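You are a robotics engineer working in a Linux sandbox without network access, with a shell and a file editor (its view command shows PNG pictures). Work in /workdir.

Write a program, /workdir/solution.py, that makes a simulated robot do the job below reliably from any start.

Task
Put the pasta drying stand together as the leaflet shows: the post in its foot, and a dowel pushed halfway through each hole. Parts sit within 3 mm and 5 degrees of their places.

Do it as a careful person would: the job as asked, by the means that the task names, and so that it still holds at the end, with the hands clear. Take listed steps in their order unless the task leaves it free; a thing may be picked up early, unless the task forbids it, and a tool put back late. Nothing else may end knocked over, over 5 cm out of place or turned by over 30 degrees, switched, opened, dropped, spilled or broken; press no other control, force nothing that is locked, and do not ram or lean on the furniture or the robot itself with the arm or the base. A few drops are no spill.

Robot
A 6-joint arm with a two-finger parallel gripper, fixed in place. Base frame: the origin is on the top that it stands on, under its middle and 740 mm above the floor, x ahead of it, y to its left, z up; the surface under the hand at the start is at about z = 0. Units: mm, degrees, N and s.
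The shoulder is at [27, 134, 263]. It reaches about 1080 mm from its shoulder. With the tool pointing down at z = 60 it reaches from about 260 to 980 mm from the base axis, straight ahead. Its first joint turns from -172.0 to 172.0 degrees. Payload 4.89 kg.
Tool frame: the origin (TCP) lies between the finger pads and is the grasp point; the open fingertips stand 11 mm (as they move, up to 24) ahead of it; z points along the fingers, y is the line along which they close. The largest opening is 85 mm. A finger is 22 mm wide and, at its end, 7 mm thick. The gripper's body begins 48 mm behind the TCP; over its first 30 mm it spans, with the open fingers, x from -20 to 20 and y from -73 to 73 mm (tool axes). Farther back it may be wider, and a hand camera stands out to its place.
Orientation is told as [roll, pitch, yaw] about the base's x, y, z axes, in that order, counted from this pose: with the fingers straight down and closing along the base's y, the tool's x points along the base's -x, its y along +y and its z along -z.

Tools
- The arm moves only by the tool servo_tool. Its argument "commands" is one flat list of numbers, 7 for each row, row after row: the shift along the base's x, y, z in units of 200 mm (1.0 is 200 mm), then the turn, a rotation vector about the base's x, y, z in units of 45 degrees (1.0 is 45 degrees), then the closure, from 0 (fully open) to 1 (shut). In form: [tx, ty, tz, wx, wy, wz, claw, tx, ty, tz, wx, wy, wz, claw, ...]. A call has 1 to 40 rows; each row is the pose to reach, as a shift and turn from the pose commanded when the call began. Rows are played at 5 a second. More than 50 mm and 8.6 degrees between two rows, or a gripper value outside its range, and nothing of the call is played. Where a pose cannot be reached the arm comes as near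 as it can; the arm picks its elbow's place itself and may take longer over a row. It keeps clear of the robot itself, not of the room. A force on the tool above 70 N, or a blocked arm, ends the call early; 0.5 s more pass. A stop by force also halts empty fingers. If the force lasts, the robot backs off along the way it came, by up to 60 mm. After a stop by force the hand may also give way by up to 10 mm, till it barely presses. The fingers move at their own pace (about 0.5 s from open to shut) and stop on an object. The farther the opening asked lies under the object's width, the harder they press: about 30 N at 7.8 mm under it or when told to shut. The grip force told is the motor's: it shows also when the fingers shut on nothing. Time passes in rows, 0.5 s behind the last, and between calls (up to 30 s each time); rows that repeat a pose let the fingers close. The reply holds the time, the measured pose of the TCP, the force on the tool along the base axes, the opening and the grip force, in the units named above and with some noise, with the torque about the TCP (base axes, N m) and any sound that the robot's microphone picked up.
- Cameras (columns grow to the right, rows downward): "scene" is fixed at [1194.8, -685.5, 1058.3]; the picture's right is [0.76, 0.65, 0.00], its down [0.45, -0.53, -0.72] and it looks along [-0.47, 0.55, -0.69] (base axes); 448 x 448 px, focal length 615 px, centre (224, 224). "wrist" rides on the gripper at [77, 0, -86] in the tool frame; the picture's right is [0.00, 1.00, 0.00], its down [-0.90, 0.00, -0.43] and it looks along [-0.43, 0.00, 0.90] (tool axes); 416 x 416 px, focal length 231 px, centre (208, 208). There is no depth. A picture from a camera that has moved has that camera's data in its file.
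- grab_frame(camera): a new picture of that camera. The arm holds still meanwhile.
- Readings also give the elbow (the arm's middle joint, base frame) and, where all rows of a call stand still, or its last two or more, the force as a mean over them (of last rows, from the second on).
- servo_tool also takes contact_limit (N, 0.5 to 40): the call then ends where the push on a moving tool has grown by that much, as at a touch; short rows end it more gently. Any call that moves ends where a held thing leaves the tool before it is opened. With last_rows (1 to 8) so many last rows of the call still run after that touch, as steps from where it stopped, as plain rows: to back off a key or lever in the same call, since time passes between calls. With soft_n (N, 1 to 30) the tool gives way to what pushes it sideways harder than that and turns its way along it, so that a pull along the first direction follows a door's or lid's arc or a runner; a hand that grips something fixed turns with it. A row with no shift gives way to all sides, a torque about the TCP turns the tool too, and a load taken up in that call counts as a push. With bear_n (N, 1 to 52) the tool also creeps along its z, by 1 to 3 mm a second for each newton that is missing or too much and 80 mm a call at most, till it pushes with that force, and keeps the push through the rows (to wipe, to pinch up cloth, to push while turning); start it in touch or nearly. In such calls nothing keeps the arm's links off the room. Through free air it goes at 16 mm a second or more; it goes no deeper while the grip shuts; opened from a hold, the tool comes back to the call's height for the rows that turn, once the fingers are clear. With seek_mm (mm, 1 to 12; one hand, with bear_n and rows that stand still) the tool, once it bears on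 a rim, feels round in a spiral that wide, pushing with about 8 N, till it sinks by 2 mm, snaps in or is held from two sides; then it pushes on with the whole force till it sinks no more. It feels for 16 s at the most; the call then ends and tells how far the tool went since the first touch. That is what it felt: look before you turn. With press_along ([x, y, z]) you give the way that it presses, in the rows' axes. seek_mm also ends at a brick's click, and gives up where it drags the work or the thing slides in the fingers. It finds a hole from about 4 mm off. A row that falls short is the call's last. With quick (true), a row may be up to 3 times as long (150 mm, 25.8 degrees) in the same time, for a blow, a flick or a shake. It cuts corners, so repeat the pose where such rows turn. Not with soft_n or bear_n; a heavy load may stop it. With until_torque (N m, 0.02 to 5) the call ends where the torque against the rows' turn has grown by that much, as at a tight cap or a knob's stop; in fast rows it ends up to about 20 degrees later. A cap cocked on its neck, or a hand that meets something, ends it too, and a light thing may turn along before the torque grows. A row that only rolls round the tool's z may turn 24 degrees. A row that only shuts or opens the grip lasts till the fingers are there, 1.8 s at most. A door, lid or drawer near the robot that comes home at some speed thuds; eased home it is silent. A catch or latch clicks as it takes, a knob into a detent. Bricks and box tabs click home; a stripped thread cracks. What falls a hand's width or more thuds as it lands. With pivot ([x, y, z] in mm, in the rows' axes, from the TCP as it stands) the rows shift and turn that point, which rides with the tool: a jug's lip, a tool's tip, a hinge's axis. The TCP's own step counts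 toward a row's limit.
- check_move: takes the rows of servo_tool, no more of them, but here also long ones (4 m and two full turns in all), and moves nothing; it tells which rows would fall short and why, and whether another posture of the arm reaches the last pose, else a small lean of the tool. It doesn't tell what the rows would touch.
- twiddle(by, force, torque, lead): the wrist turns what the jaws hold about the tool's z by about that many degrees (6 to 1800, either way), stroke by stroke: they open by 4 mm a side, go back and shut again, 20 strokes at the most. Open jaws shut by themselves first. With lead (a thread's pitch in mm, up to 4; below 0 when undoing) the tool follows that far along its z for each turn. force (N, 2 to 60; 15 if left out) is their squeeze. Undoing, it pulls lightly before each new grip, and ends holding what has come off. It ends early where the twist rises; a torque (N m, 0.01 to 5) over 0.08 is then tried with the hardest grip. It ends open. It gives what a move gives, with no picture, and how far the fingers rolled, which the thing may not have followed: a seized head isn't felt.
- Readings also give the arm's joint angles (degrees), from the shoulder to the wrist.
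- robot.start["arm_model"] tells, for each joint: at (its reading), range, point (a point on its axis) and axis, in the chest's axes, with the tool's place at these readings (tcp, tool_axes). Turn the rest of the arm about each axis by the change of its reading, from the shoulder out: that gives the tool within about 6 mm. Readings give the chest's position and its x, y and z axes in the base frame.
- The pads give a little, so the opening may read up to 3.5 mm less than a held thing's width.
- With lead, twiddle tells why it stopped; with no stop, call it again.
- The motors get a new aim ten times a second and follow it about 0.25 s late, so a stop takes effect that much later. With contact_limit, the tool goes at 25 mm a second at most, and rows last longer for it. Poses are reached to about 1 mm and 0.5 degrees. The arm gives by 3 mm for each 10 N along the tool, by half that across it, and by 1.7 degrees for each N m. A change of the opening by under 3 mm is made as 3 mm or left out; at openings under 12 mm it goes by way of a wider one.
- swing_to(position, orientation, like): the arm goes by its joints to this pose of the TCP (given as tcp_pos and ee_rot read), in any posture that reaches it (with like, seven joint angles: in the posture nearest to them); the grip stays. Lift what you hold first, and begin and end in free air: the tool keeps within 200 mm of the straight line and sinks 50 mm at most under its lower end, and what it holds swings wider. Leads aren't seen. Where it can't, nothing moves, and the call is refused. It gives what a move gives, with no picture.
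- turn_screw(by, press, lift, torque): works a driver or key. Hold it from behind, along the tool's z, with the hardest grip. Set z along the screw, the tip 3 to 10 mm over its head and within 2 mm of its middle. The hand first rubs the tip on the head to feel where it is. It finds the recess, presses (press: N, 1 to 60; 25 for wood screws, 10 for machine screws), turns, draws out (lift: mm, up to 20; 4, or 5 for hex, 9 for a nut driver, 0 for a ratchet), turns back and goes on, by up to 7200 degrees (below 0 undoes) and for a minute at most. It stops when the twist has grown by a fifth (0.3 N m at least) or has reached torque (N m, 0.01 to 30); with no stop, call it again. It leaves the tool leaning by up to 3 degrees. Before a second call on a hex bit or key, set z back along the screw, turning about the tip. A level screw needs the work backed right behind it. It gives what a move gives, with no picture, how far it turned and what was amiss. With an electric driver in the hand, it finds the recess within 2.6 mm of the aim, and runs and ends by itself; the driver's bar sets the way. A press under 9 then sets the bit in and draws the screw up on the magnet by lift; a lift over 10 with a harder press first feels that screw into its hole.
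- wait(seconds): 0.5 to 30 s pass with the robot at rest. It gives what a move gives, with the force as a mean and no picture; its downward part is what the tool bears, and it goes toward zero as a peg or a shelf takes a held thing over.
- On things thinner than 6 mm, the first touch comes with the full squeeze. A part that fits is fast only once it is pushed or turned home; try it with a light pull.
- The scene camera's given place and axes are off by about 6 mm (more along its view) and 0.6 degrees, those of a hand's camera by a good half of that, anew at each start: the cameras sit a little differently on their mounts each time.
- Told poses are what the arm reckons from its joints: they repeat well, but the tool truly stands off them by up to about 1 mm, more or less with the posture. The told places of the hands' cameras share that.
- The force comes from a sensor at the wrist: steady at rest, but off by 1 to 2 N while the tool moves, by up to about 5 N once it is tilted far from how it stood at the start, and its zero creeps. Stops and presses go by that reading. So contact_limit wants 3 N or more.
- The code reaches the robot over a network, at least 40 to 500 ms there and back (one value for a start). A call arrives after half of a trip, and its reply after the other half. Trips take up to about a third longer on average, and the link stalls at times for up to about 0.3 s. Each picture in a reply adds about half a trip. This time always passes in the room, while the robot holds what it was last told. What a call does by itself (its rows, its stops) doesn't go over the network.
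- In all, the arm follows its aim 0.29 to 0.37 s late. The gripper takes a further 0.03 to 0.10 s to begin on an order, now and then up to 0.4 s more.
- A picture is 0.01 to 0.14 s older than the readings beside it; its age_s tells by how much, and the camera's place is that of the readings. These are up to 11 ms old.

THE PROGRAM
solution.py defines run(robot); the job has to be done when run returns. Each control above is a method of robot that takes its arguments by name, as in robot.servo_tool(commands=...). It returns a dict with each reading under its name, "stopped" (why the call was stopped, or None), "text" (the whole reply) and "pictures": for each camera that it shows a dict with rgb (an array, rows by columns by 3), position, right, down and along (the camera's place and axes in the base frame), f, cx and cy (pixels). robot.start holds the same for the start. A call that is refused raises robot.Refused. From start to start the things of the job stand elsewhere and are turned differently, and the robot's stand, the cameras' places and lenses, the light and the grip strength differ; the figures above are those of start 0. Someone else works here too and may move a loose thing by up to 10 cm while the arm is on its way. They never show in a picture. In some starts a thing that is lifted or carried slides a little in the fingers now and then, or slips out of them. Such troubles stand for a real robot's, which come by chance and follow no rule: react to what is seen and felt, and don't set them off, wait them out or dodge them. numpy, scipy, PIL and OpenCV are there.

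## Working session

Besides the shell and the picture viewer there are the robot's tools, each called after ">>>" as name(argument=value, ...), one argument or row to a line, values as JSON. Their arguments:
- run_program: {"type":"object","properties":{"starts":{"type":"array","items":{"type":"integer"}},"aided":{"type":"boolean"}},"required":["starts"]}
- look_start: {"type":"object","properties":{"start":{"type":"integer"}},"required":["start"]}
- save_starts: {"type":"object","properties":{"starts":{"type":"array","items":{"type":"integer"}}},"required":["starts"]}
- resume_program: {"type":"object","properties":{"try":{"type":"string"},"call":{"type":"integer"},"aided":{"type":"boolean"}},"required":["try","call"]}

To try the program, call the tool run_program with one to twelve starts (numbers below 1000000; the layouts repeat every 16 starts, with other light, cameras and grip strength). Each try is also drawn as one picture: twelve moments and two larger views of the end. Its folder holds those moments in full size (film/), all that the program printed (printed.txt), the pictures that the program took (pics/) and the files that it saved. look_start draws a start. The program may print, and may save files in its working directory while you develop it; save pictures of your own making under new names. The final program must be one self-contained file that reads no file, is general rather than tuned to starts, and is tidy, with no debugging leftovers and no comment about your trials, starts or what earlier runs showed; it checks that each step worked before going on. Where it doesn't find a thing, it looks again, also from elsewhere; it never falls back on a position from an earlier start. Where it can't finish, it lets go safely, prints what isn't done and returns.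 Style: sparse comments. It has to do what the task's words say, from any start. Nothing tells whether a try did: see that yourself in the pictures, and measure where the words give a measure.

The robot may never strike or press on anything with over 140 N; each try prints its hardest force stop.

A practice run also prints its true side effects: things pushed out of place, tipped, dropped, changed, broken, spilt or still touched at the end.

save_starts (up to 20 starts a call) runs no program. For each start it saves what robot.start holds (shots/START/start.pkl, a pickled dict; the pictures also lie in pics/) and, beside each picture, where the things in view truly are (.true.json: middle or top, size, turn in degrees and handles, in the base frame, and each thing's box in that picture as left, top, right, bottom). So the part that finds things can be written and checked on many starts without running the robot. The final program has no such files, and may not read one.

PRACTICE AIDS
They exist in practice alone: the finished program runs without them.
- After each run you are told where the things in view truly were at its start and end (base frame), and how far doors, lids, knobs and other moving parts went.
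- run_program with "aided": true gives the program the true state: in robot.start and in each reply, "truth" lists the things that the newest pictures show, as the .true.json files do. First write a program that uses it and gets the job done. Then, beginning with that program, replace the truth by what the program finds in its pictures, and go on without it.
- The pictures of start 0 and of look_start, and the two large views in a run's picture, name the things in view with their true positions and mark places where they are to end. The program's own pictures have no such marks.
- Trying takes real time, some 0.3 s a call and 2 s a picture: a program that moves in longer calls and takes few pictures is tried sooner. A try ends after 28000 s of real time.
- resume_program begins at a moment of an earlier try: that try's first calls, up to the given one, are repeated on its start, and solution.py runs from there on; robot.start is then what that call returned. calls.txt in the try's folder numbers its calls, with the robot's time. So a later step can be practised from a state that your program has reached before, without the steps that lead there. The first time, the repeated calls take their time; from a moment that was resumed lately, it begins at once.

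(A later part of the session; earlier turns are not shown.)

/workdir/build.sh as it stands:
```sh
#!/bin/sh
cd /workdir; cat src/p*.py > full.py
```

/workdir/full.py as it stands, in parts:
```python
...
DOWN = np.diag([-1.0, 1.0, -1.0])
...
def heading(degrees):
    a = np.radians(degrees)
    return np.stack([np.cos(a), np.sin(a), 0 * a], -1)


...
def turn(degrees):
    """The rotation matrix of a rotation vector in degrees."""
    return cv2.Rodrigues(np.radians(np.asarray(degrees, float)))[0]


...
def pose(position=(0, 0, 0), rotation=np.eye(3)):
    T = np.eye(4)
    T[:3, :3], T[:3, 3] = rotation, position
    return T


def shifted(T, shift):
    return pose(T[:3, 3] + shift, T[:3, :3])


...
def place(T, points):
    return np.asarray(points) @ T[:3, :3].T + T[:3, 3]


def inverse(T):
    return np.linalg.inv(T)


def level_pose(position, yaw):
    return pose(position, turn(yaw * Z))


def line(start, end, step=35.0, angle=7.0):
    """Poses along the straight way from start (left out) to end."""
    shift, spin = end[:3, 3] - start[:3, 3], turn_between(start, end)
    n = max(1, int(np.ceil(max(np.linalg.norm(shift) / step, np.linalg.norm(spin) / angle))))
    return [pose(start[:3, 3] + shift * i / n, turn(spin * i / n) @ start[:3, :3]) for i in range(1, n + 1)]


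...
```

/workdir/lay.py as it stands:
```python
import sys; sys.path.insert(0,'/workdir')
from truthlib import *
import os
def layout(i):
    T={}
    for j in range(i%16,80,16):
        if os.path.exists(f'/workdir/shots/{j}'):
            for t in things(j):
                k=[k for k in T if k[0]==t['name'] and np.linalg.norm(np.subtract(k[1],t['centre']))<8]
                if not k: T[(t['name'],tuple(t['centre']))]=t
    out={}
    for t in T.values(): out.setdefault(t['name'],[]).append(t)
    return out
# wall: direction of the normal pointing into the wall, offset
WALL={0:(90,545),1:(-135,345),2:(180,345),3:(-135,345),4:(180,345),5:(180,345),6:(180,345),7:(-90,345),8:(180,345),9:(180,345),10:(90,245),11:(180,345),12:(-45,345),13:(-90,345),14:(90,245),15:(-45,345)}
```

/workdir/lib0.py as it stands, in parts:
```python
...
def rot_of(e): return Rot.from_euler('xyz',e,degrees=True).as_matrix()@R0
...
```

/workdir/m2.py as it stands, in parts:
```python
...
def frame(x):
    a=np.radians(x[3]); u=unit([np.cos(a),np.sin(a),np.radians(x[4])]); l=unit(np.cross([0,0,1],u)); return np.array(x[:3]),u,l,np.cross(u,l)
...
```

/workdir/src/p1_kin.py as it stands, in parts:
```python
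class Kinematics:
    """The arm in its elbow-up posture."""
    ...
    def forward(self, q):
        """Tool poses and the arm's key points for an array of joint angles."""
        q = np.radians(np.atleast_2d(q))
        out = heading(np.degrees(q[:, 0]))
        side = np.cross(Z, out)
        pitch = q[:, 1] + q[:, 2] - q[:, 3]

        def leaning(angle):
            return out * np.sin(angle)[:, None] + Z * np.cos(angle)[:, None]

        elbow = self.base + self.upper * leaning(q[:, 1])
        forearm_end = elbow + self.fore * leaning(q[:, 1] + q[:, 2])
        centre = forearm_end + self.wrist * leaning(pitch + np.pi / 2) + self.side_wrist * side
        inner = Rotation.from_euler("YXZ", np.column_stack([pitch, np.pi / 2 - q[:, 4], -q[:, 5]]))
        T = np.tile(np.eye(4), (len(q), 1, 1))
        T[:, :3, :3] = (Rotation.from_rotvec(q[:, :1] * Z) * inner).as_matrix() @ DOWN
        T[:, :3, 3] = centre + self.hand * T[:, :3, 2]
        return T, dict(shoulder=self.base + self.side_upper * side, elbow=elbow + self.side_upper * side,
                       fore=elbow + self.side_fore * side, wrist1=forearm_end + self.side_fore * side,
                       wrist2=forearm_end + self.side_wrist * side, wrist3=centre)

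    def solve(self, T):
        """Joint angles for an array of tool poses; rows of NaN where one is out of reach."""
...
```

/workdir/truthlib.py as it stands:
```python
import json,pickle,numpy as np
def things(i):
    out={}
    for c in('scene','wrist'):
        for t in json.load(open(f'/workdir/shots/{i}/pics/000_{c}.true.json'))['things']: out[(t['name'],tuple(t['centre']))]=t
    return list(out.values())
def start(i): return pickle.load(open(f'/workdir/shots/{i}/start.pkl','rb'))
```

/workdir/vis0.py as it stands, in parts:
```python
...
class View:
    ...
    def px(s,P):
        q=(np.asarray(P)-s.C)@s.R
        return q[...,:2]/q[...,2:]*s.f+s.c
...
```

View /workdir/view/a.png

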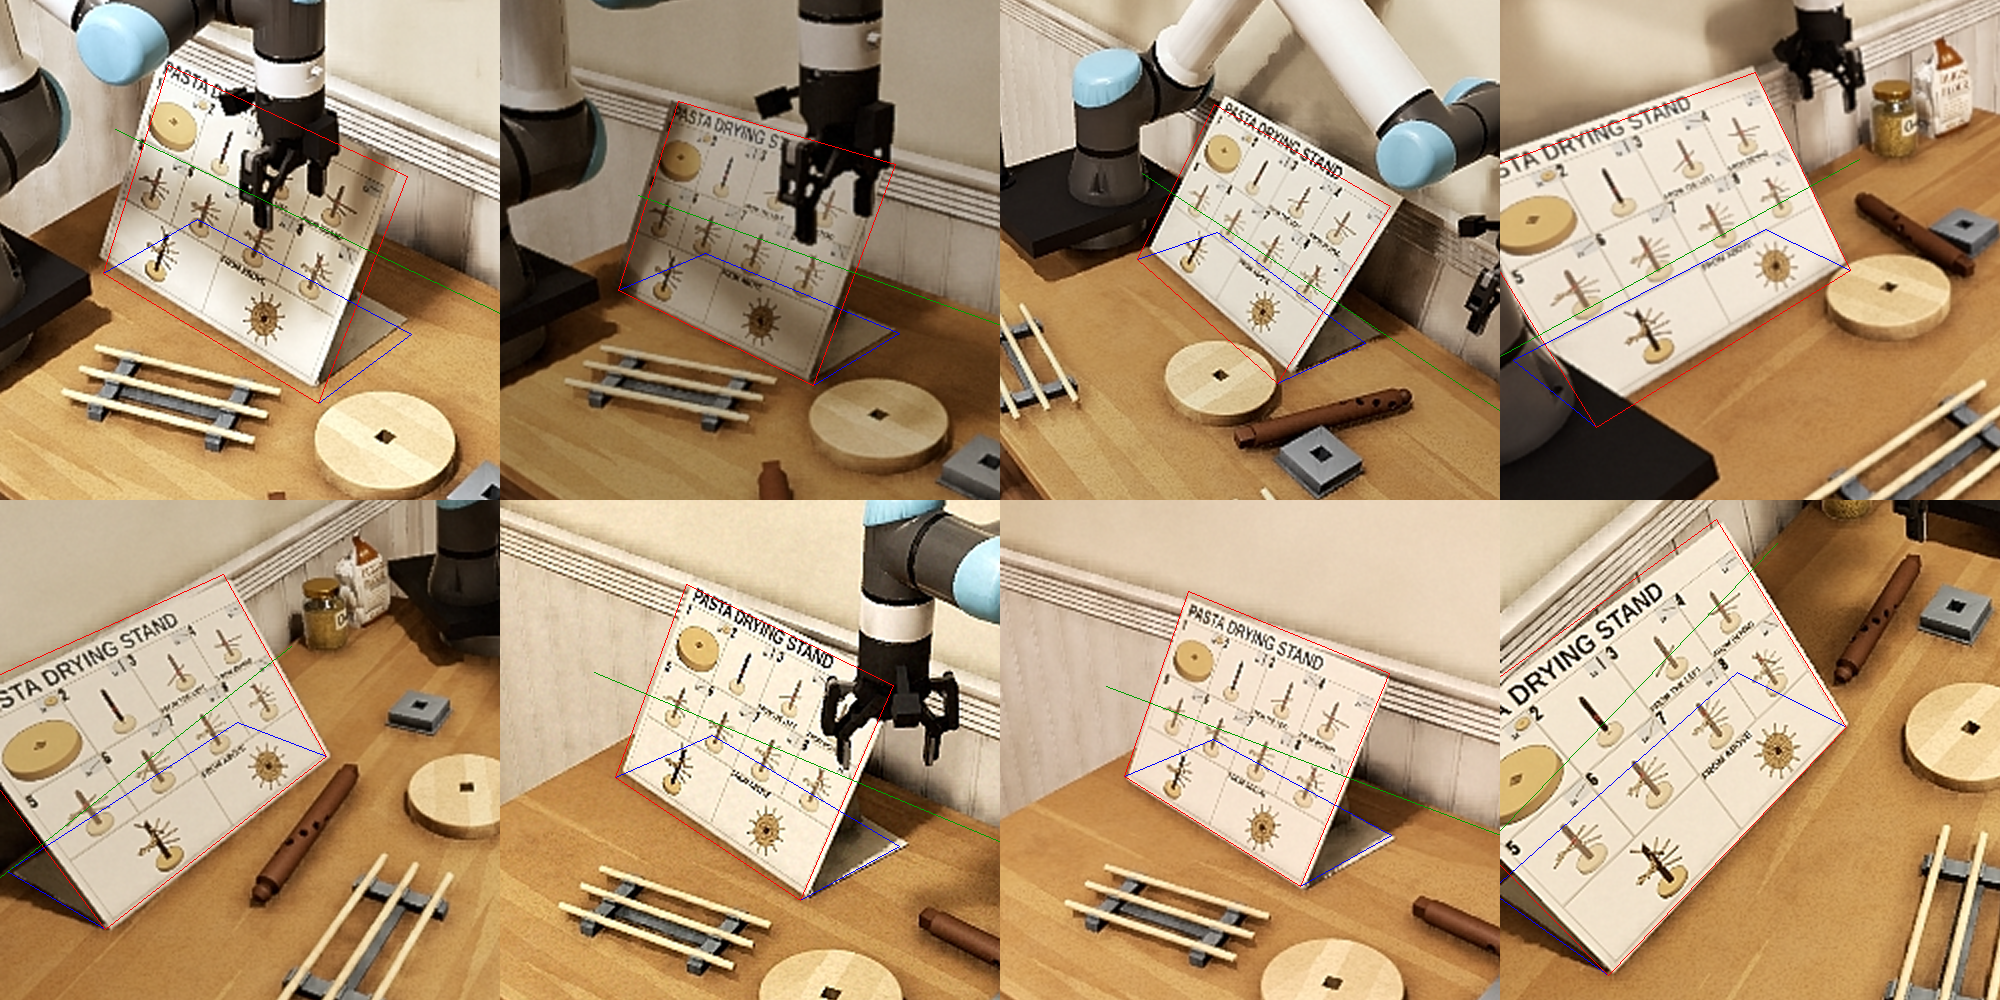

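```bash
cd /workdir; python3 - <<'E'
import sys; sys.path.insert(0,'/workdir')
from lay import *
from full import *
from vis0 import View
ims=[]
for i in (0,8,10,9,5,13,24,25):
    s=start(i); v=View(s['pictures']['scene'])
    im=cv2.resize(s['pictures']['scene']['rgb'][:,:,::-1],None,fx=3,fy=3,interpolation=cv2.INTER_CUBIC)
    im=(255*(im/255)**.5).astype(np.uint8)
    def pl(P,c): cv2.polylines(im,[np.round((v.px(P)+.33)*3).astype(np.int32)],True,c,1)
    for z in (100,): pl([[-140,-200,z],[160,-200,z],[160,120,z],[-140,120,z]],(0,0,255))
    pl([[-110,-155,100],[-110,-155,500]],(0,255,0));pl([[60,0,100],[60,0,300]],(0,255,0))
    c=np.round(v.px([40,-40,100])*3).astype(int); x,y=np.clip(c-250,0,448*3-500); ims.append(im[y:y+500,x:x+500])
cv2.imwrite('view/a.png',np.vstack([np.hstack(ims[:4]),np.hstack(ims[4:])]))
E
```

```text
(no output)
```

View /workdir/view/a.png

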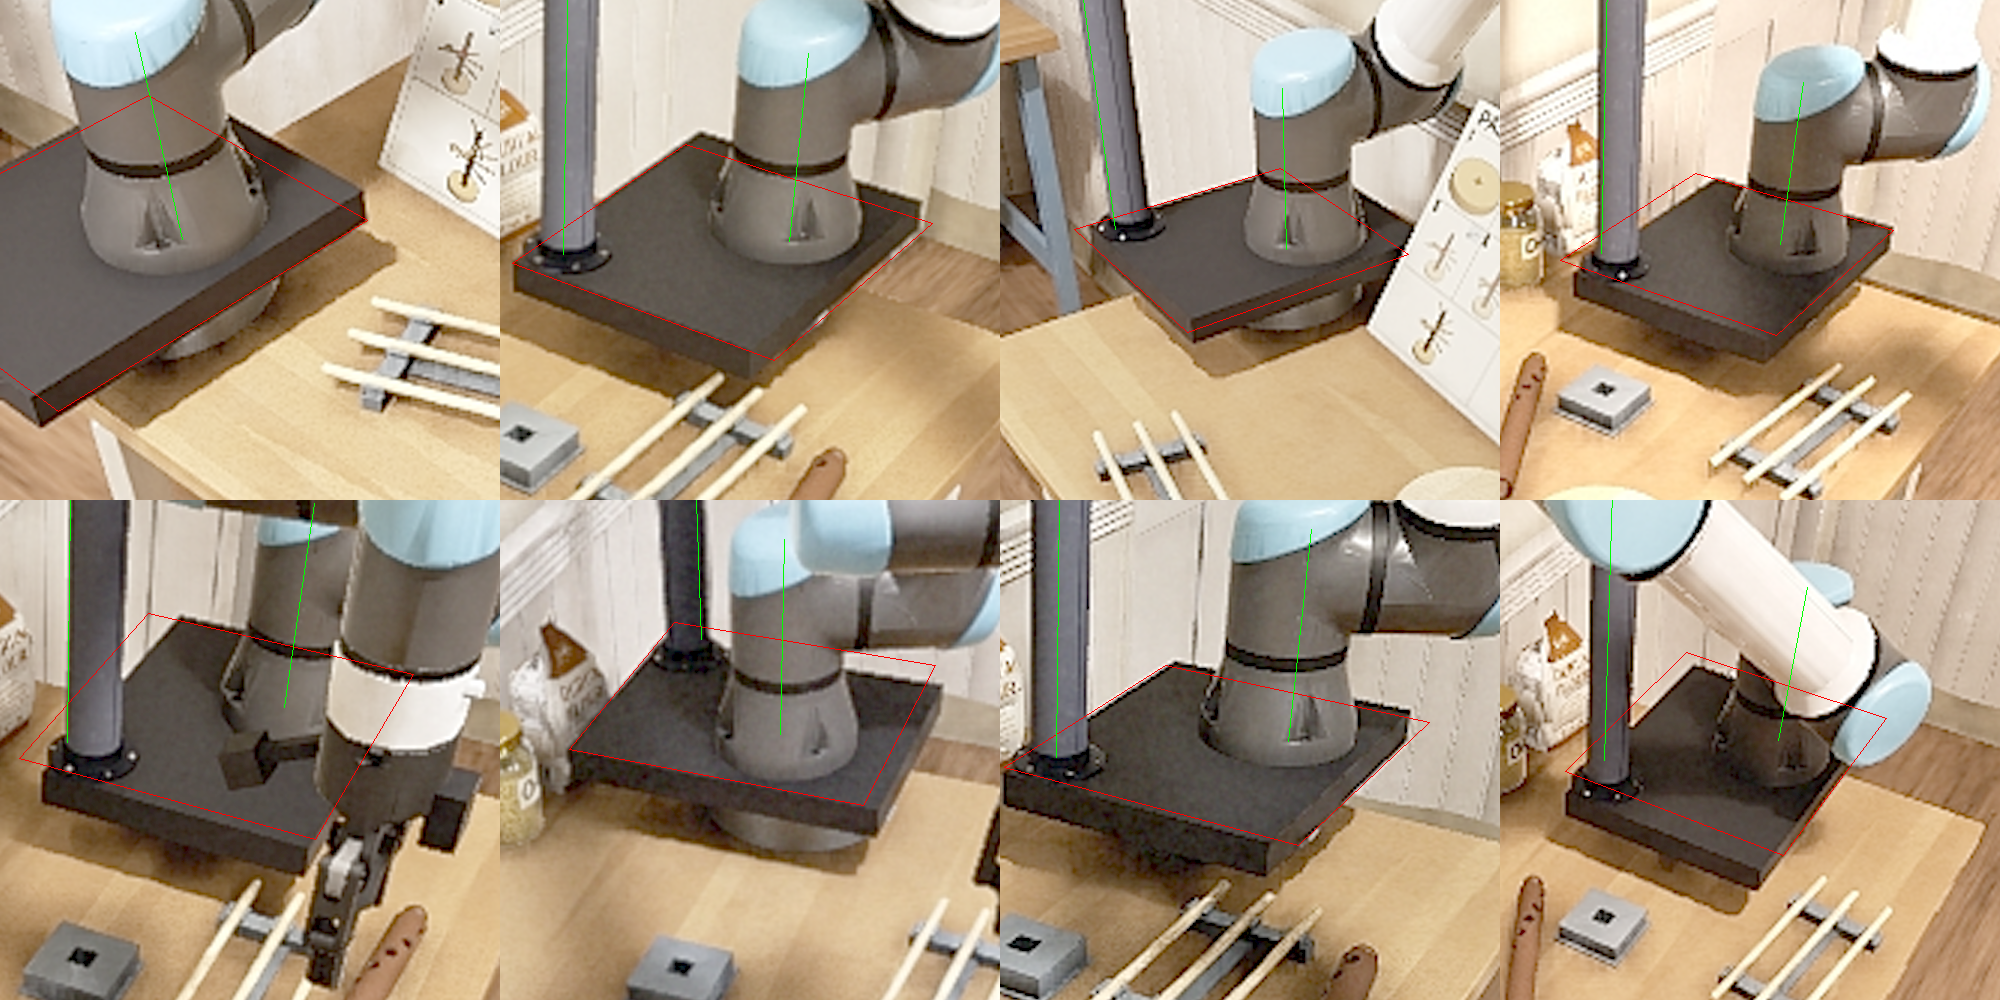

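```bash
cd /workdir; cat >> src/p1_kin.py <<'E'
def hand_spheres(opening):
    """Spheres (x, y, z, radius) round the hand, in the tool frame."""
    half = opening / 2
    fingers = [(0, s * y, z, r) for s in (1, -1)
               for y, z, r in ((half + 3, 10, 13), (half + 8, -12, 15), (half / 2 + 28, -38, 21), (48, -65, 25))]
    body = [(0, 0, -60, 28), (0, 0, -100, 44), (0, 0, -135, 44), (0, 0, -170, 46), (0, 0, -205, 50),
            (0, 0, -242, 58), (0, 0, -268, 48)]
    return np.array(fingers + body + [(82, 0, -97, 27), (55, 0, -112, 18)], float)


E
./build.sh; python3 - <<'E'
import sys; sys.path.insert(0,'/workdir')
from lay import *
from full import *
from vis0 import View
from lib0 import rot_of
ims=[]
for i in (5,2,4,11,21,18,20,6):
    s=start(i); v=View(s['pictures']['scene']); T=pose(s['tcp_pos'],rot_of(s['ee_rot']))
    im=cv2.resize(s['pictures']['scene']['rgb'][:,:,::-1],None,fx=3,fy=3,interpolation=cv2.INTER_CUBIC)
    im=(255*(im/255)**.5).astype(np.uint8)
    for sp in hand_spheres(85):
        P=place(T,sp[:3]); cv2.circle(im,tuple(np.round((v.px(P)+.33)*3).astype(int)),int(3*v.f*sp[3]/((P-v.C)@v.R[:,2])),(0,0,255),1)
    c=np.round(v.px(place(T,[0,0,-100]))*3).astype(int); x,y=np.clip(c-250,0,448*3-500); ims.append(im[y:y+500,x:x+500])
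cv2.imwrite('view/a.png',np.vstack([np.hstack(ims[:4]),np.hstack(ims[4:])]))
E
```

```text
(no output)
```

View /workdir/view/a.png

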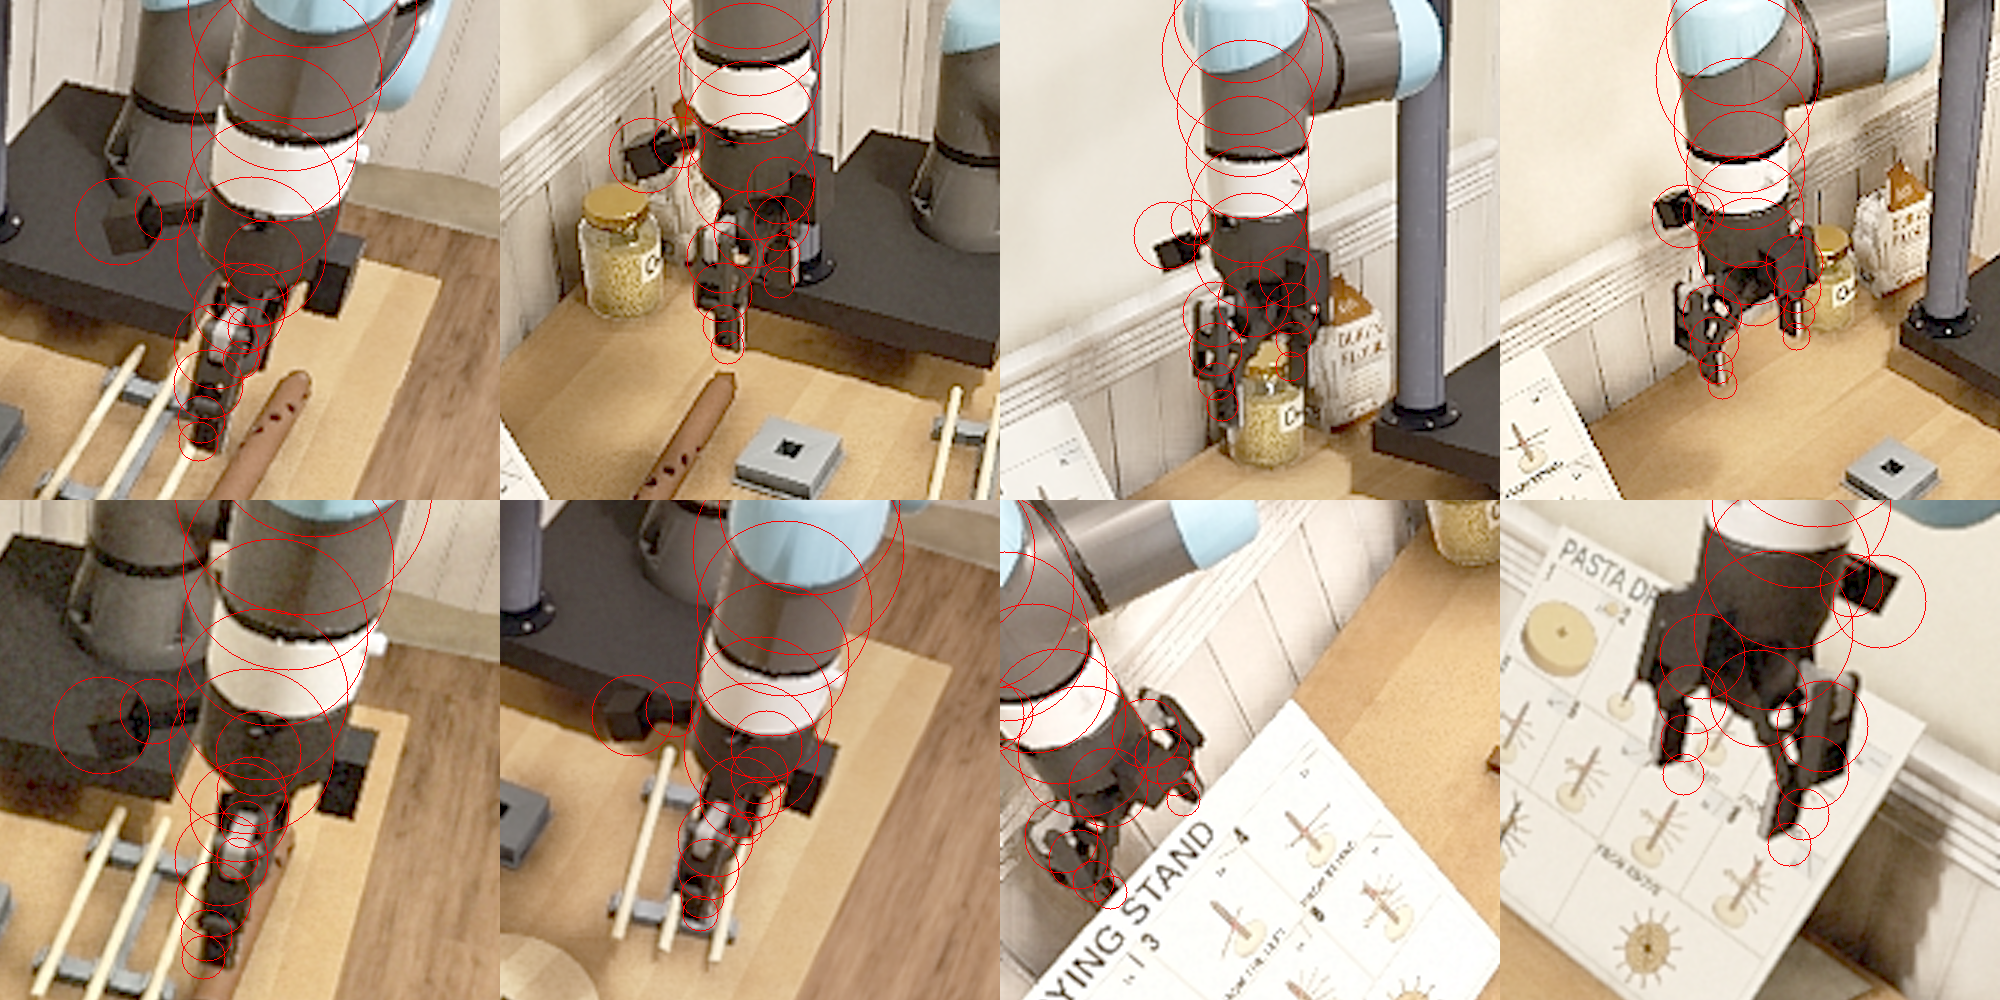

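```bash
cd /workdir; python3 - <<'E'
s=open('src/p1_kin.py').read()
s=s[:s.index('def hand_spheres')]
open('src/p1_kin.py','w').write(s)
E
cat > src/p2_room.py <<'E'
def rod_distance(points, a, b):
    along = b - a
    share = np.clip(np.sum((points - a) * along, -1) / np.sum(along * along, -1), 0, 1)
    return np.linalg.norm(points - a - share[..., None] * along, axis=-1)


def box_distance(points, low, high):
    gap = np.maximum(np.subtract(low, points), points - high)
    return np.linalg.norm(np.maximum(gap, 0), axis=-1) + np.minimum(gap.max(-1), 0)


def rod_spheres(T, half, radius):
    """Spheres along a rod that lies on the z axis of T."""
    points = place(T, np.outer(np.linspace(-half, half, 11), Z))
    return np.column_stack([points, np.full(len(points), radius)])


class Room:
    """What the arm must keep clear of, and ways round it."""

    CLUTTER = 36.0
    BODY = np.array([(0, 0, -60, 26), (0, 0, -100, 42), (0, 0, -135, 44), (0, 0, -170, 44), (0, 0, -205, 46),
                     (0, 0, -242, 55), (0, 0, -268, 46), (80, 0, -97, 25), (55, 0, -110, 16),
                     (-47, 10, -91, 21), (-47, -10, -91, 21)], float)
    LINKS = (("shoulder", "elbow", 62, 6), ("elbow", "fore", 64, 3), ("fore", "wrist1", 50, 6),
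             ("wrist1", "wrist2", 54, 3), ("wrist2", "wrist3", 50, 3))

    def __init__(self, kin):
        self.kin = kin
        self.leaflet = None
        self.wall = None
        self.rods = []
        self.ceiling = self.CLUTTER
        self.random = np.random.default_rng(0)

    def fixed_distance(self, points):
        """Distance to the robot's stand, the leaflet, the wall and what is stored along the wall."""
        gaps = [box_distance(points, (-145, -210, 66), (160, 130, 102)),
                rod_distance(points, np.array([-105, -155, 100.0]), np.array([-105, -155, 1200.0])) - 34]
        if self.leaflet is not None:
            x, y, z = np.moveaxis(place(inverse(self.leaflet), points), -1, 0)
            sides = np.stack([np.abs(x) - 210, np.maximum(0.508 * z - 0.861 * y, y - 195), z - 265], -1)
            gaps.append(np.linalg.norm(np.maximum(sides, 0), axis=-1) + np.minimum(sides.max(-1), 0))
        if self.wall is not None:
            depth = place(inverse(self.wall), points)[..., 1]
            gaps += [-depth, np.maximum(-depth - 100, points[..., 2] - 180)]
        return np.min(gaps, 0)

    def clearance(self, q, opening, held=None, working=False):
        """The smallest gap for each row of joint angles. At work the fingers and their load may touch the parts."""
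        q = np.atleast_2d(q)
        valid = ~np.isnan(q).any(1)
        T, key = self.kin.forward(np.nan_to_num(q))
        half = opening / 2
        tips = np.array([(0, s * y, z, r) for s in (1, -1) for y, z, r in
                         ((half + 3, 10, 14), (half + 8, -12, 15), (half / 2 + 28, -38, 20), (46, -62, 22))])
        spheres = np.vstack([self.BODY, tips] + ([] if held is None else [held]))
        points = np.einsum("nij,sj->nsi", T[:, :3, :3], spheres[:, :3]) + T[:, None, :3, 3]
        gaps = [self.fixed_distance(points) - spheres[:, 3]]
        base = np.broadcast_to(self.kin.base, key["elbow"].shape)
        for a, b, radius in ((base - 170 * Z, base + 20 * Z, 72), (base, key["shoulder"], 72),
                             (key["shoulder"], key["elbow"], 55), (key["fore"], key["wrist1"], 30)):
            gaps.append(rod_distance(points, a[:, None], b[:, None]) - radius - spheres[:, 3] + 10)
        if working:
            spheres, points = self.BODY, points[:, :len(self.BODY)]
        links = np.concatenate([np.linspace(key[a], key[b], n, axis=1) for a, b, _, n in self.LINKS], 1)[:, 1:]
        widths = np.concatenate([np.full(n, radius) for _, _, radius, n in self.LINKS])[1:]
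        gaps.append(self.fixed_distance(links) - widths)
        points, radii = np.concatenate([points, links], 1), np.concatenate([spheres[:, 3], widths])
        allowance = 15 if working else 0
        gaps.append(points[..., 2] - self.ceiling - radii + allowance)
        gaps += [rod_distance(points, a, b) - radius - radii + allowance for a, b, radius in self.rods]
        return np.where(valid, np.concatenate(gaps, 1).min(1), -1000.0)

    def work_clearance(self, corners, opening, held=None):
        """The smallest gap along straight moves through these tool poses."""
        poses = [corners[0]] + [T for a, b in zip(corners, corners[1:]) for T in line(a, b)]
        q = self.kin.solve(poses)
        if len(q) > 1 and not np.abs(np.diff(q, axis=0)).max() < 30:
            return -1000.0
        return self.clearance(q, opening, held, working=True).min()

    def effort(self, a, b):
        return np.linalg.norm((b - a) * (12, 10, 7, 4, 4, 2.5), axis=-1)

    def sweep(self, corners):
        legs = [np.linspace(a, b, int(self.effort(a, b) / 22) + 2)[1:] for a, b in zip(corners, corners[1:])]
        return np.vstack([corners[0]] + legs)

    def route(self, start, goal, opening, held=None):
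        """A short free way between two sets of joint angles, or None."""
        ends = self.clearance([start, goal], opening, held)

        def free(corners, margin):
            q = self.sweep(corners)
            wanted = np.minimum(margin, np.minimum(ends[0] - 3 + 0.12 * self.effort(q, start),
                                                   ends[1] - 3 + 0.12 * self.effort(q, goal)))
            return bool(np.all(self.clearance(q, opening, held) >= wanted))

        def near(q):
            T = self.kin.forward(q)[0][0]
            shifts = [(0, 0, h) for h in (40, 90, 160, 240, 320)]
            shifts += list(self.random.uniform((-220, -220, 0), (220, 220, 340), (40, 3)))
            options = self.kin.solve([shifted(T, shift) for shift in shifts])
            return [q] + list(options[self.clearance(options, opening, held) > 25])

        for margin in (45, 25):
            if free([start, goal], margin):
                return self.sweep([start, goal])
            outs = [q for q in near(start) if free([start, q], margin)]
            ins = [q for q in near(goal) if free([q, goal], margin)]
            ways = [[start, a, b, goal] for a in outs for b in ins]
            ways.sort(key=lambda way: sum(map(self.effort, way, way[1:])))
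            for _ in range(200 if ways else 0):
                way = ways[self.random.integers(len(ways))]
                middle = (way[1] + way[2]) / 2 + self.random.normal(0, (15, 15, 20, 25, 15, 30))
                ways.append(way[:2] + [np.clip(middle, self.kin.low, self.kin.high)] + way[2:])
            for way in ways:
                if free(way, margin):
                    return self.sweep(way)
        return None


E
./build.sh; cat > feas.py <<'E'
from lay import *
from full import *
np.set_printoptions(precision=0,suppress=True,linewidth=220)
K=Kinematics(start(0))
def room(i):
    L=layout(i); r=Room(K)
    if 'leaflet' in L: l=L['leaflet'][0]; r.leaflet=level_pose([*l['centre'][:2],0],l['yaw'])@pose((0,-96,0))
    a,o=WALL[i]; r.wall=level_pose(heading(a)*o,a-90)
    return L,r
def grip(point,az,lean,ahead=12):
    R=turn(az*Z)@turn(-lean*Y)@DOWN
    return pose(point-ahead*R[:,2],R)
def rodpose(c,az): return pose(c,turn(az*Z)@turn(90*Y))
if __name__=='__main__':
  for i in range(16):
    L,r=room(i); f=L['round foot'][0]; c=np.array([*f['centre'][:2],0.])
    print('L',i,'leaflet' in L,'r',np.hypot(c[0]-60,c[1]).round())
    r.rods=[(c,c+275*Z,17)]
    for lean,Lg,near in((25,178,48),(20,140,55),(10,100,70)):
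        out=[]
        for k in range(12):
            az=f['yaw']+30*k; u=heading(az); res=[]
            for h in(127,247):
                T0=grip(c+h*Z-u*(Lg+75),az,lean); T1=grip(c+h*Z-u*near,az,lean)
                held=rod_spheres(inverse(T0)@rodpose(c+h*Z-u*205,az),130,5)
                r0=r.work_clearance([T0,grip(c+h*Z-u*max(near,Lg-130),az,lean)],10,held)
                res.append(r0)
            out.append('%5d/%-5d'%tuple(res))
        print('  ',lean,' '.join(max(out[k],out[k+6],key=lambda s:int(s.split('/')[0])) for k in range(6)))
    r.rods=[]
    out=[]
    for d in L['dowel']:
        res=[]
        for sg in(0,180):
            az=d['yaw']+sg; cc=np.array(d['centre'],float); T=grip(cc-48*heading(az),az,25)
            res.append(r.work_clearance([shifted(T,80*Z),T],32))
        out.append('%d/%d'%tuple(res))
    print('   picks',out)
E
python3 feas.py
```

```text
L 0 True r 563.0
   25 -1000/-1000 -1000/-1000    26/58       26/58       26/58       26/58   
   20    24/21       24/60       24/60       24/60       24/60       24/60   
   10    19/60       19/64       19/64       19/64       19/64       19/64   
   picks ['-1000/39', '-1000/39', '-1000/39', '39/-1000', '39/-1000', '39/-1000']
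L 1 False r 514.0
   25    26/58       26/58    -1000/54       26/58       26/58       26/58   
   20    24/60       24/60    -1000/60       24/60       24/60       24/60   
   10    19/64       19/64       19/64       19/64       19/62       19/64   
   picks ['-1000/39', '-1000/39', '-1000/39', '39/39', '39/-1000', '39/-1000']
L 2 True r 576.0
   25 -1000/-1000 -1000/-1000    26/-1000    26/58       26/58       26/58   
   20    24/60       24/60       24/60       24/60       24/60       24/60   
   10    19/64       19/64       19/64       19/64       19/64       19/64   
   picks ['-1000/39', '-1000/39', '-1000/39', '-1000/-1000', '-1000/-1000', '39/-1000']
L 3 True r 754.0
   25    26/58       26/58       26/58       26/58       10/58      -65/-65  
   20    24/60       24/60       24/60       24/60       24/60      -58/-28  
   10    19/64       19/64       19/64       19/64       19/62       19/64   
   picks ['39/39', '39/39', '39/39', '-1000/-1000', '-1000/-1000', '39/-1000']
L 4 True r 556.0
   25 -1000/18       26/-1000    26/58       26/58       26/58       26/58   
   20    24/60       24/60       24/60       24/60       24/60       24/60   
   10    19/27       19/64       19/64       19/64       19/64       19/45   
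   picks ['-1000/39', '-1000/39', '-1000/39', '-1000/-1000', '-1000/-1000', '-1000/-1000']
L 5 False r 585.0
   25    26/58       26/58       26/58    -1000/57      -33/-33      26/58   
   20    24/60       24/60       24/60       24/56       24/60       24/60   
   10    19/64       19/64       19/64       19/64       19/25       19/64   
   picks ['-1000/39', '-1000/39', '-1000/39', '-1000/-1000', '-1000/-1000', '37/-1000']
L 6 False r 589.0
   25    26/58    -1000/-1000    26/-1000    26/58       26/58       26/58   
   20    24/60       24/-1000    24/60       24/60       24/60       24/60   
   10    19/64       19/64       19/64       19/64       19/64       19/64   
   picks ['-1000/39', '-1000/39', '-1000/39', '-1000/-1000', '39/-1000', '39/-1000']
L 7 False r 495.0
   25    26/58       26/36    -1000/24       26/58       26/58       26/58   
   20    24/60       24/47    -1000/60       24/60       24/60       24/60   
   10    19/64       19/64       19/64       19/64       19/64       19/64   
   picks ['-1000/39', '-1000/39', '-1000/39', '39/39', '39/39', '39/-1000']
L 8 False r 556.0
   25 -1000/-22      26/-1000    26/58       26/58       26/58       26/42   
   20    24/26       24/44       24/56       24/60       24/60       24/41   
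   10    19/23       19/38       19/53       19/64       19/57       19/37   
   picks ['-1000/39', '-1000/39', '-1000/39', '-1000/-1000', '-1000/-1000', '34/-1000']
L 9 True r 537.0
   25 -1000/-1000    26/-1000    26/58       26/58       26/58       26/58   
   20    24/60       24/60       24/60       24/60       24/60       24/60   
   10    19/64       19/64       19/64       19/64       19/64       19/64   
   picks ['-1000/39', '-1000/39', '-1000/39', '39/-1000', '-1000/-1000', '-1000/-1000']
L 10 True r 489.0
   25    26/58       26/58    -1000/-1000    26/34       26/42       26/58   
   20    24/60       24/60    -1000/-136     24/47       24/39       24/60   
   10    19/64       19/64       19/-56      19/-64      19/35       19/64   
   picks ['39/39', '39/39', '31/39', '39/-1000', '39/-1000', '39/-1000']
L 11 True r 541.0
   25    26/-1000    26/47       26/58       26/58       26/58    -1000/40   
   20    24/26       24/44       24/59       24/60       24/60       24/38   
   10    19/25       19/41       19/58       19/64       19/57       19/34   
   picks ['-1000/39', '-1000/39', '-1000/39', '39/-1000', '-1000/-1000', '-1000/-1000']
L 12 True r 540.0
   25    26/-1000    26/34       26/58       26/58       26/58       26/-74  
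   20    24/60       24/32       24/60       24/60       24/60       24/-44  
   10    19/-26      19/43       19/64       19/64       19/64       19/11   
   picks ['-1000/39', '-1000/39', '-1000/39', '39/39', '39/-1000', '-1000/-1000']
L 13 True r 530.0
   25    26/-1000    26/58       26/58       26/58       26/58    -1000/-20  
   20    24/60       24/60       24/60       24/60       24/60       24/8    
   10    19/64       19/64       19/64       19/64       19/64       19/45   
   picks ['-1000/39', '-1000/39', '-1000/39', '39/39', '39/-1000', '39/-1000']
L 14 True r 558.0
   25 -1000/-138     26/51       26/54       26/52       26/45    -1000/-1000
   20    24/-74      24/50       24/53       24/51       24/45       21/-33  
   10    19/2        19/48       19/50       19/49       19/44       19/8    
   picks ['39/39', '35/39', '30/39', '9/-1000', '8/-1000', '9/-1000']
L 15 True r 527.0
   25    26/58       26/58       26/-66   -1000/-1000    26/35       26/58   
   20    24/60       24/60       24/-45   -1000/-34      24/33       24/60   
   10    19/64       19/64       19/10       19/-35      19/31       19/64   
   picks ['-1000/39', '-1000/39', '-1000/39', '39/39', '39/39', '39/-1000']
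```

```bash
cd /workdir; python3 - <<'E'
import pickle,cv2,numpy as np
A=pickle.load(open('runs/004_start0/log.pkl','rb')); B=pickle.load(open('runs/006_start1/log.pkl','rb'))
ims=[cv2.resize((255*(l[2]['rgb'][:,:,::-1]/255.)**.7).astype(np.uint8),None,fx=1.6,fy=1.6,interpolation=cv2.INTER_CUBIC) for l in (A[20],A[21],A[22],B[3],B[4],B[5])]
for l in (A[20],A[21],A[22],B[3],B[4],B[5]): print(l[0],l[1]['tcp_pos'],l[1]['ee_rot'],l[1]['grip_width'])
cv2.imwrite('view/a.png',np.vstack([np.hstack(ims[:3]),np.hstack(ims[3:])]))
E
```

```text
dowel [773.4, 47.0, 42.2] [0.2, 9.5, -0.2] 85.1
dowel [744.0, 47.2, 81.0] [0.2, -27.7, -0.2] 85.1
dowel [716.3, 104.6, 42.4] [0.2, 9.1, 90.1] 85.1
pre [410.6, -11.3, 91.1] [0.0, -25.0, -65.9] 32.4
down [410.1, -11.2, 31.4] [0.0, -24.9, -65.9] 32.4
grip [410.2, -11.2, 31.5] [0.0, -24.9, -65.9] 9.5
```

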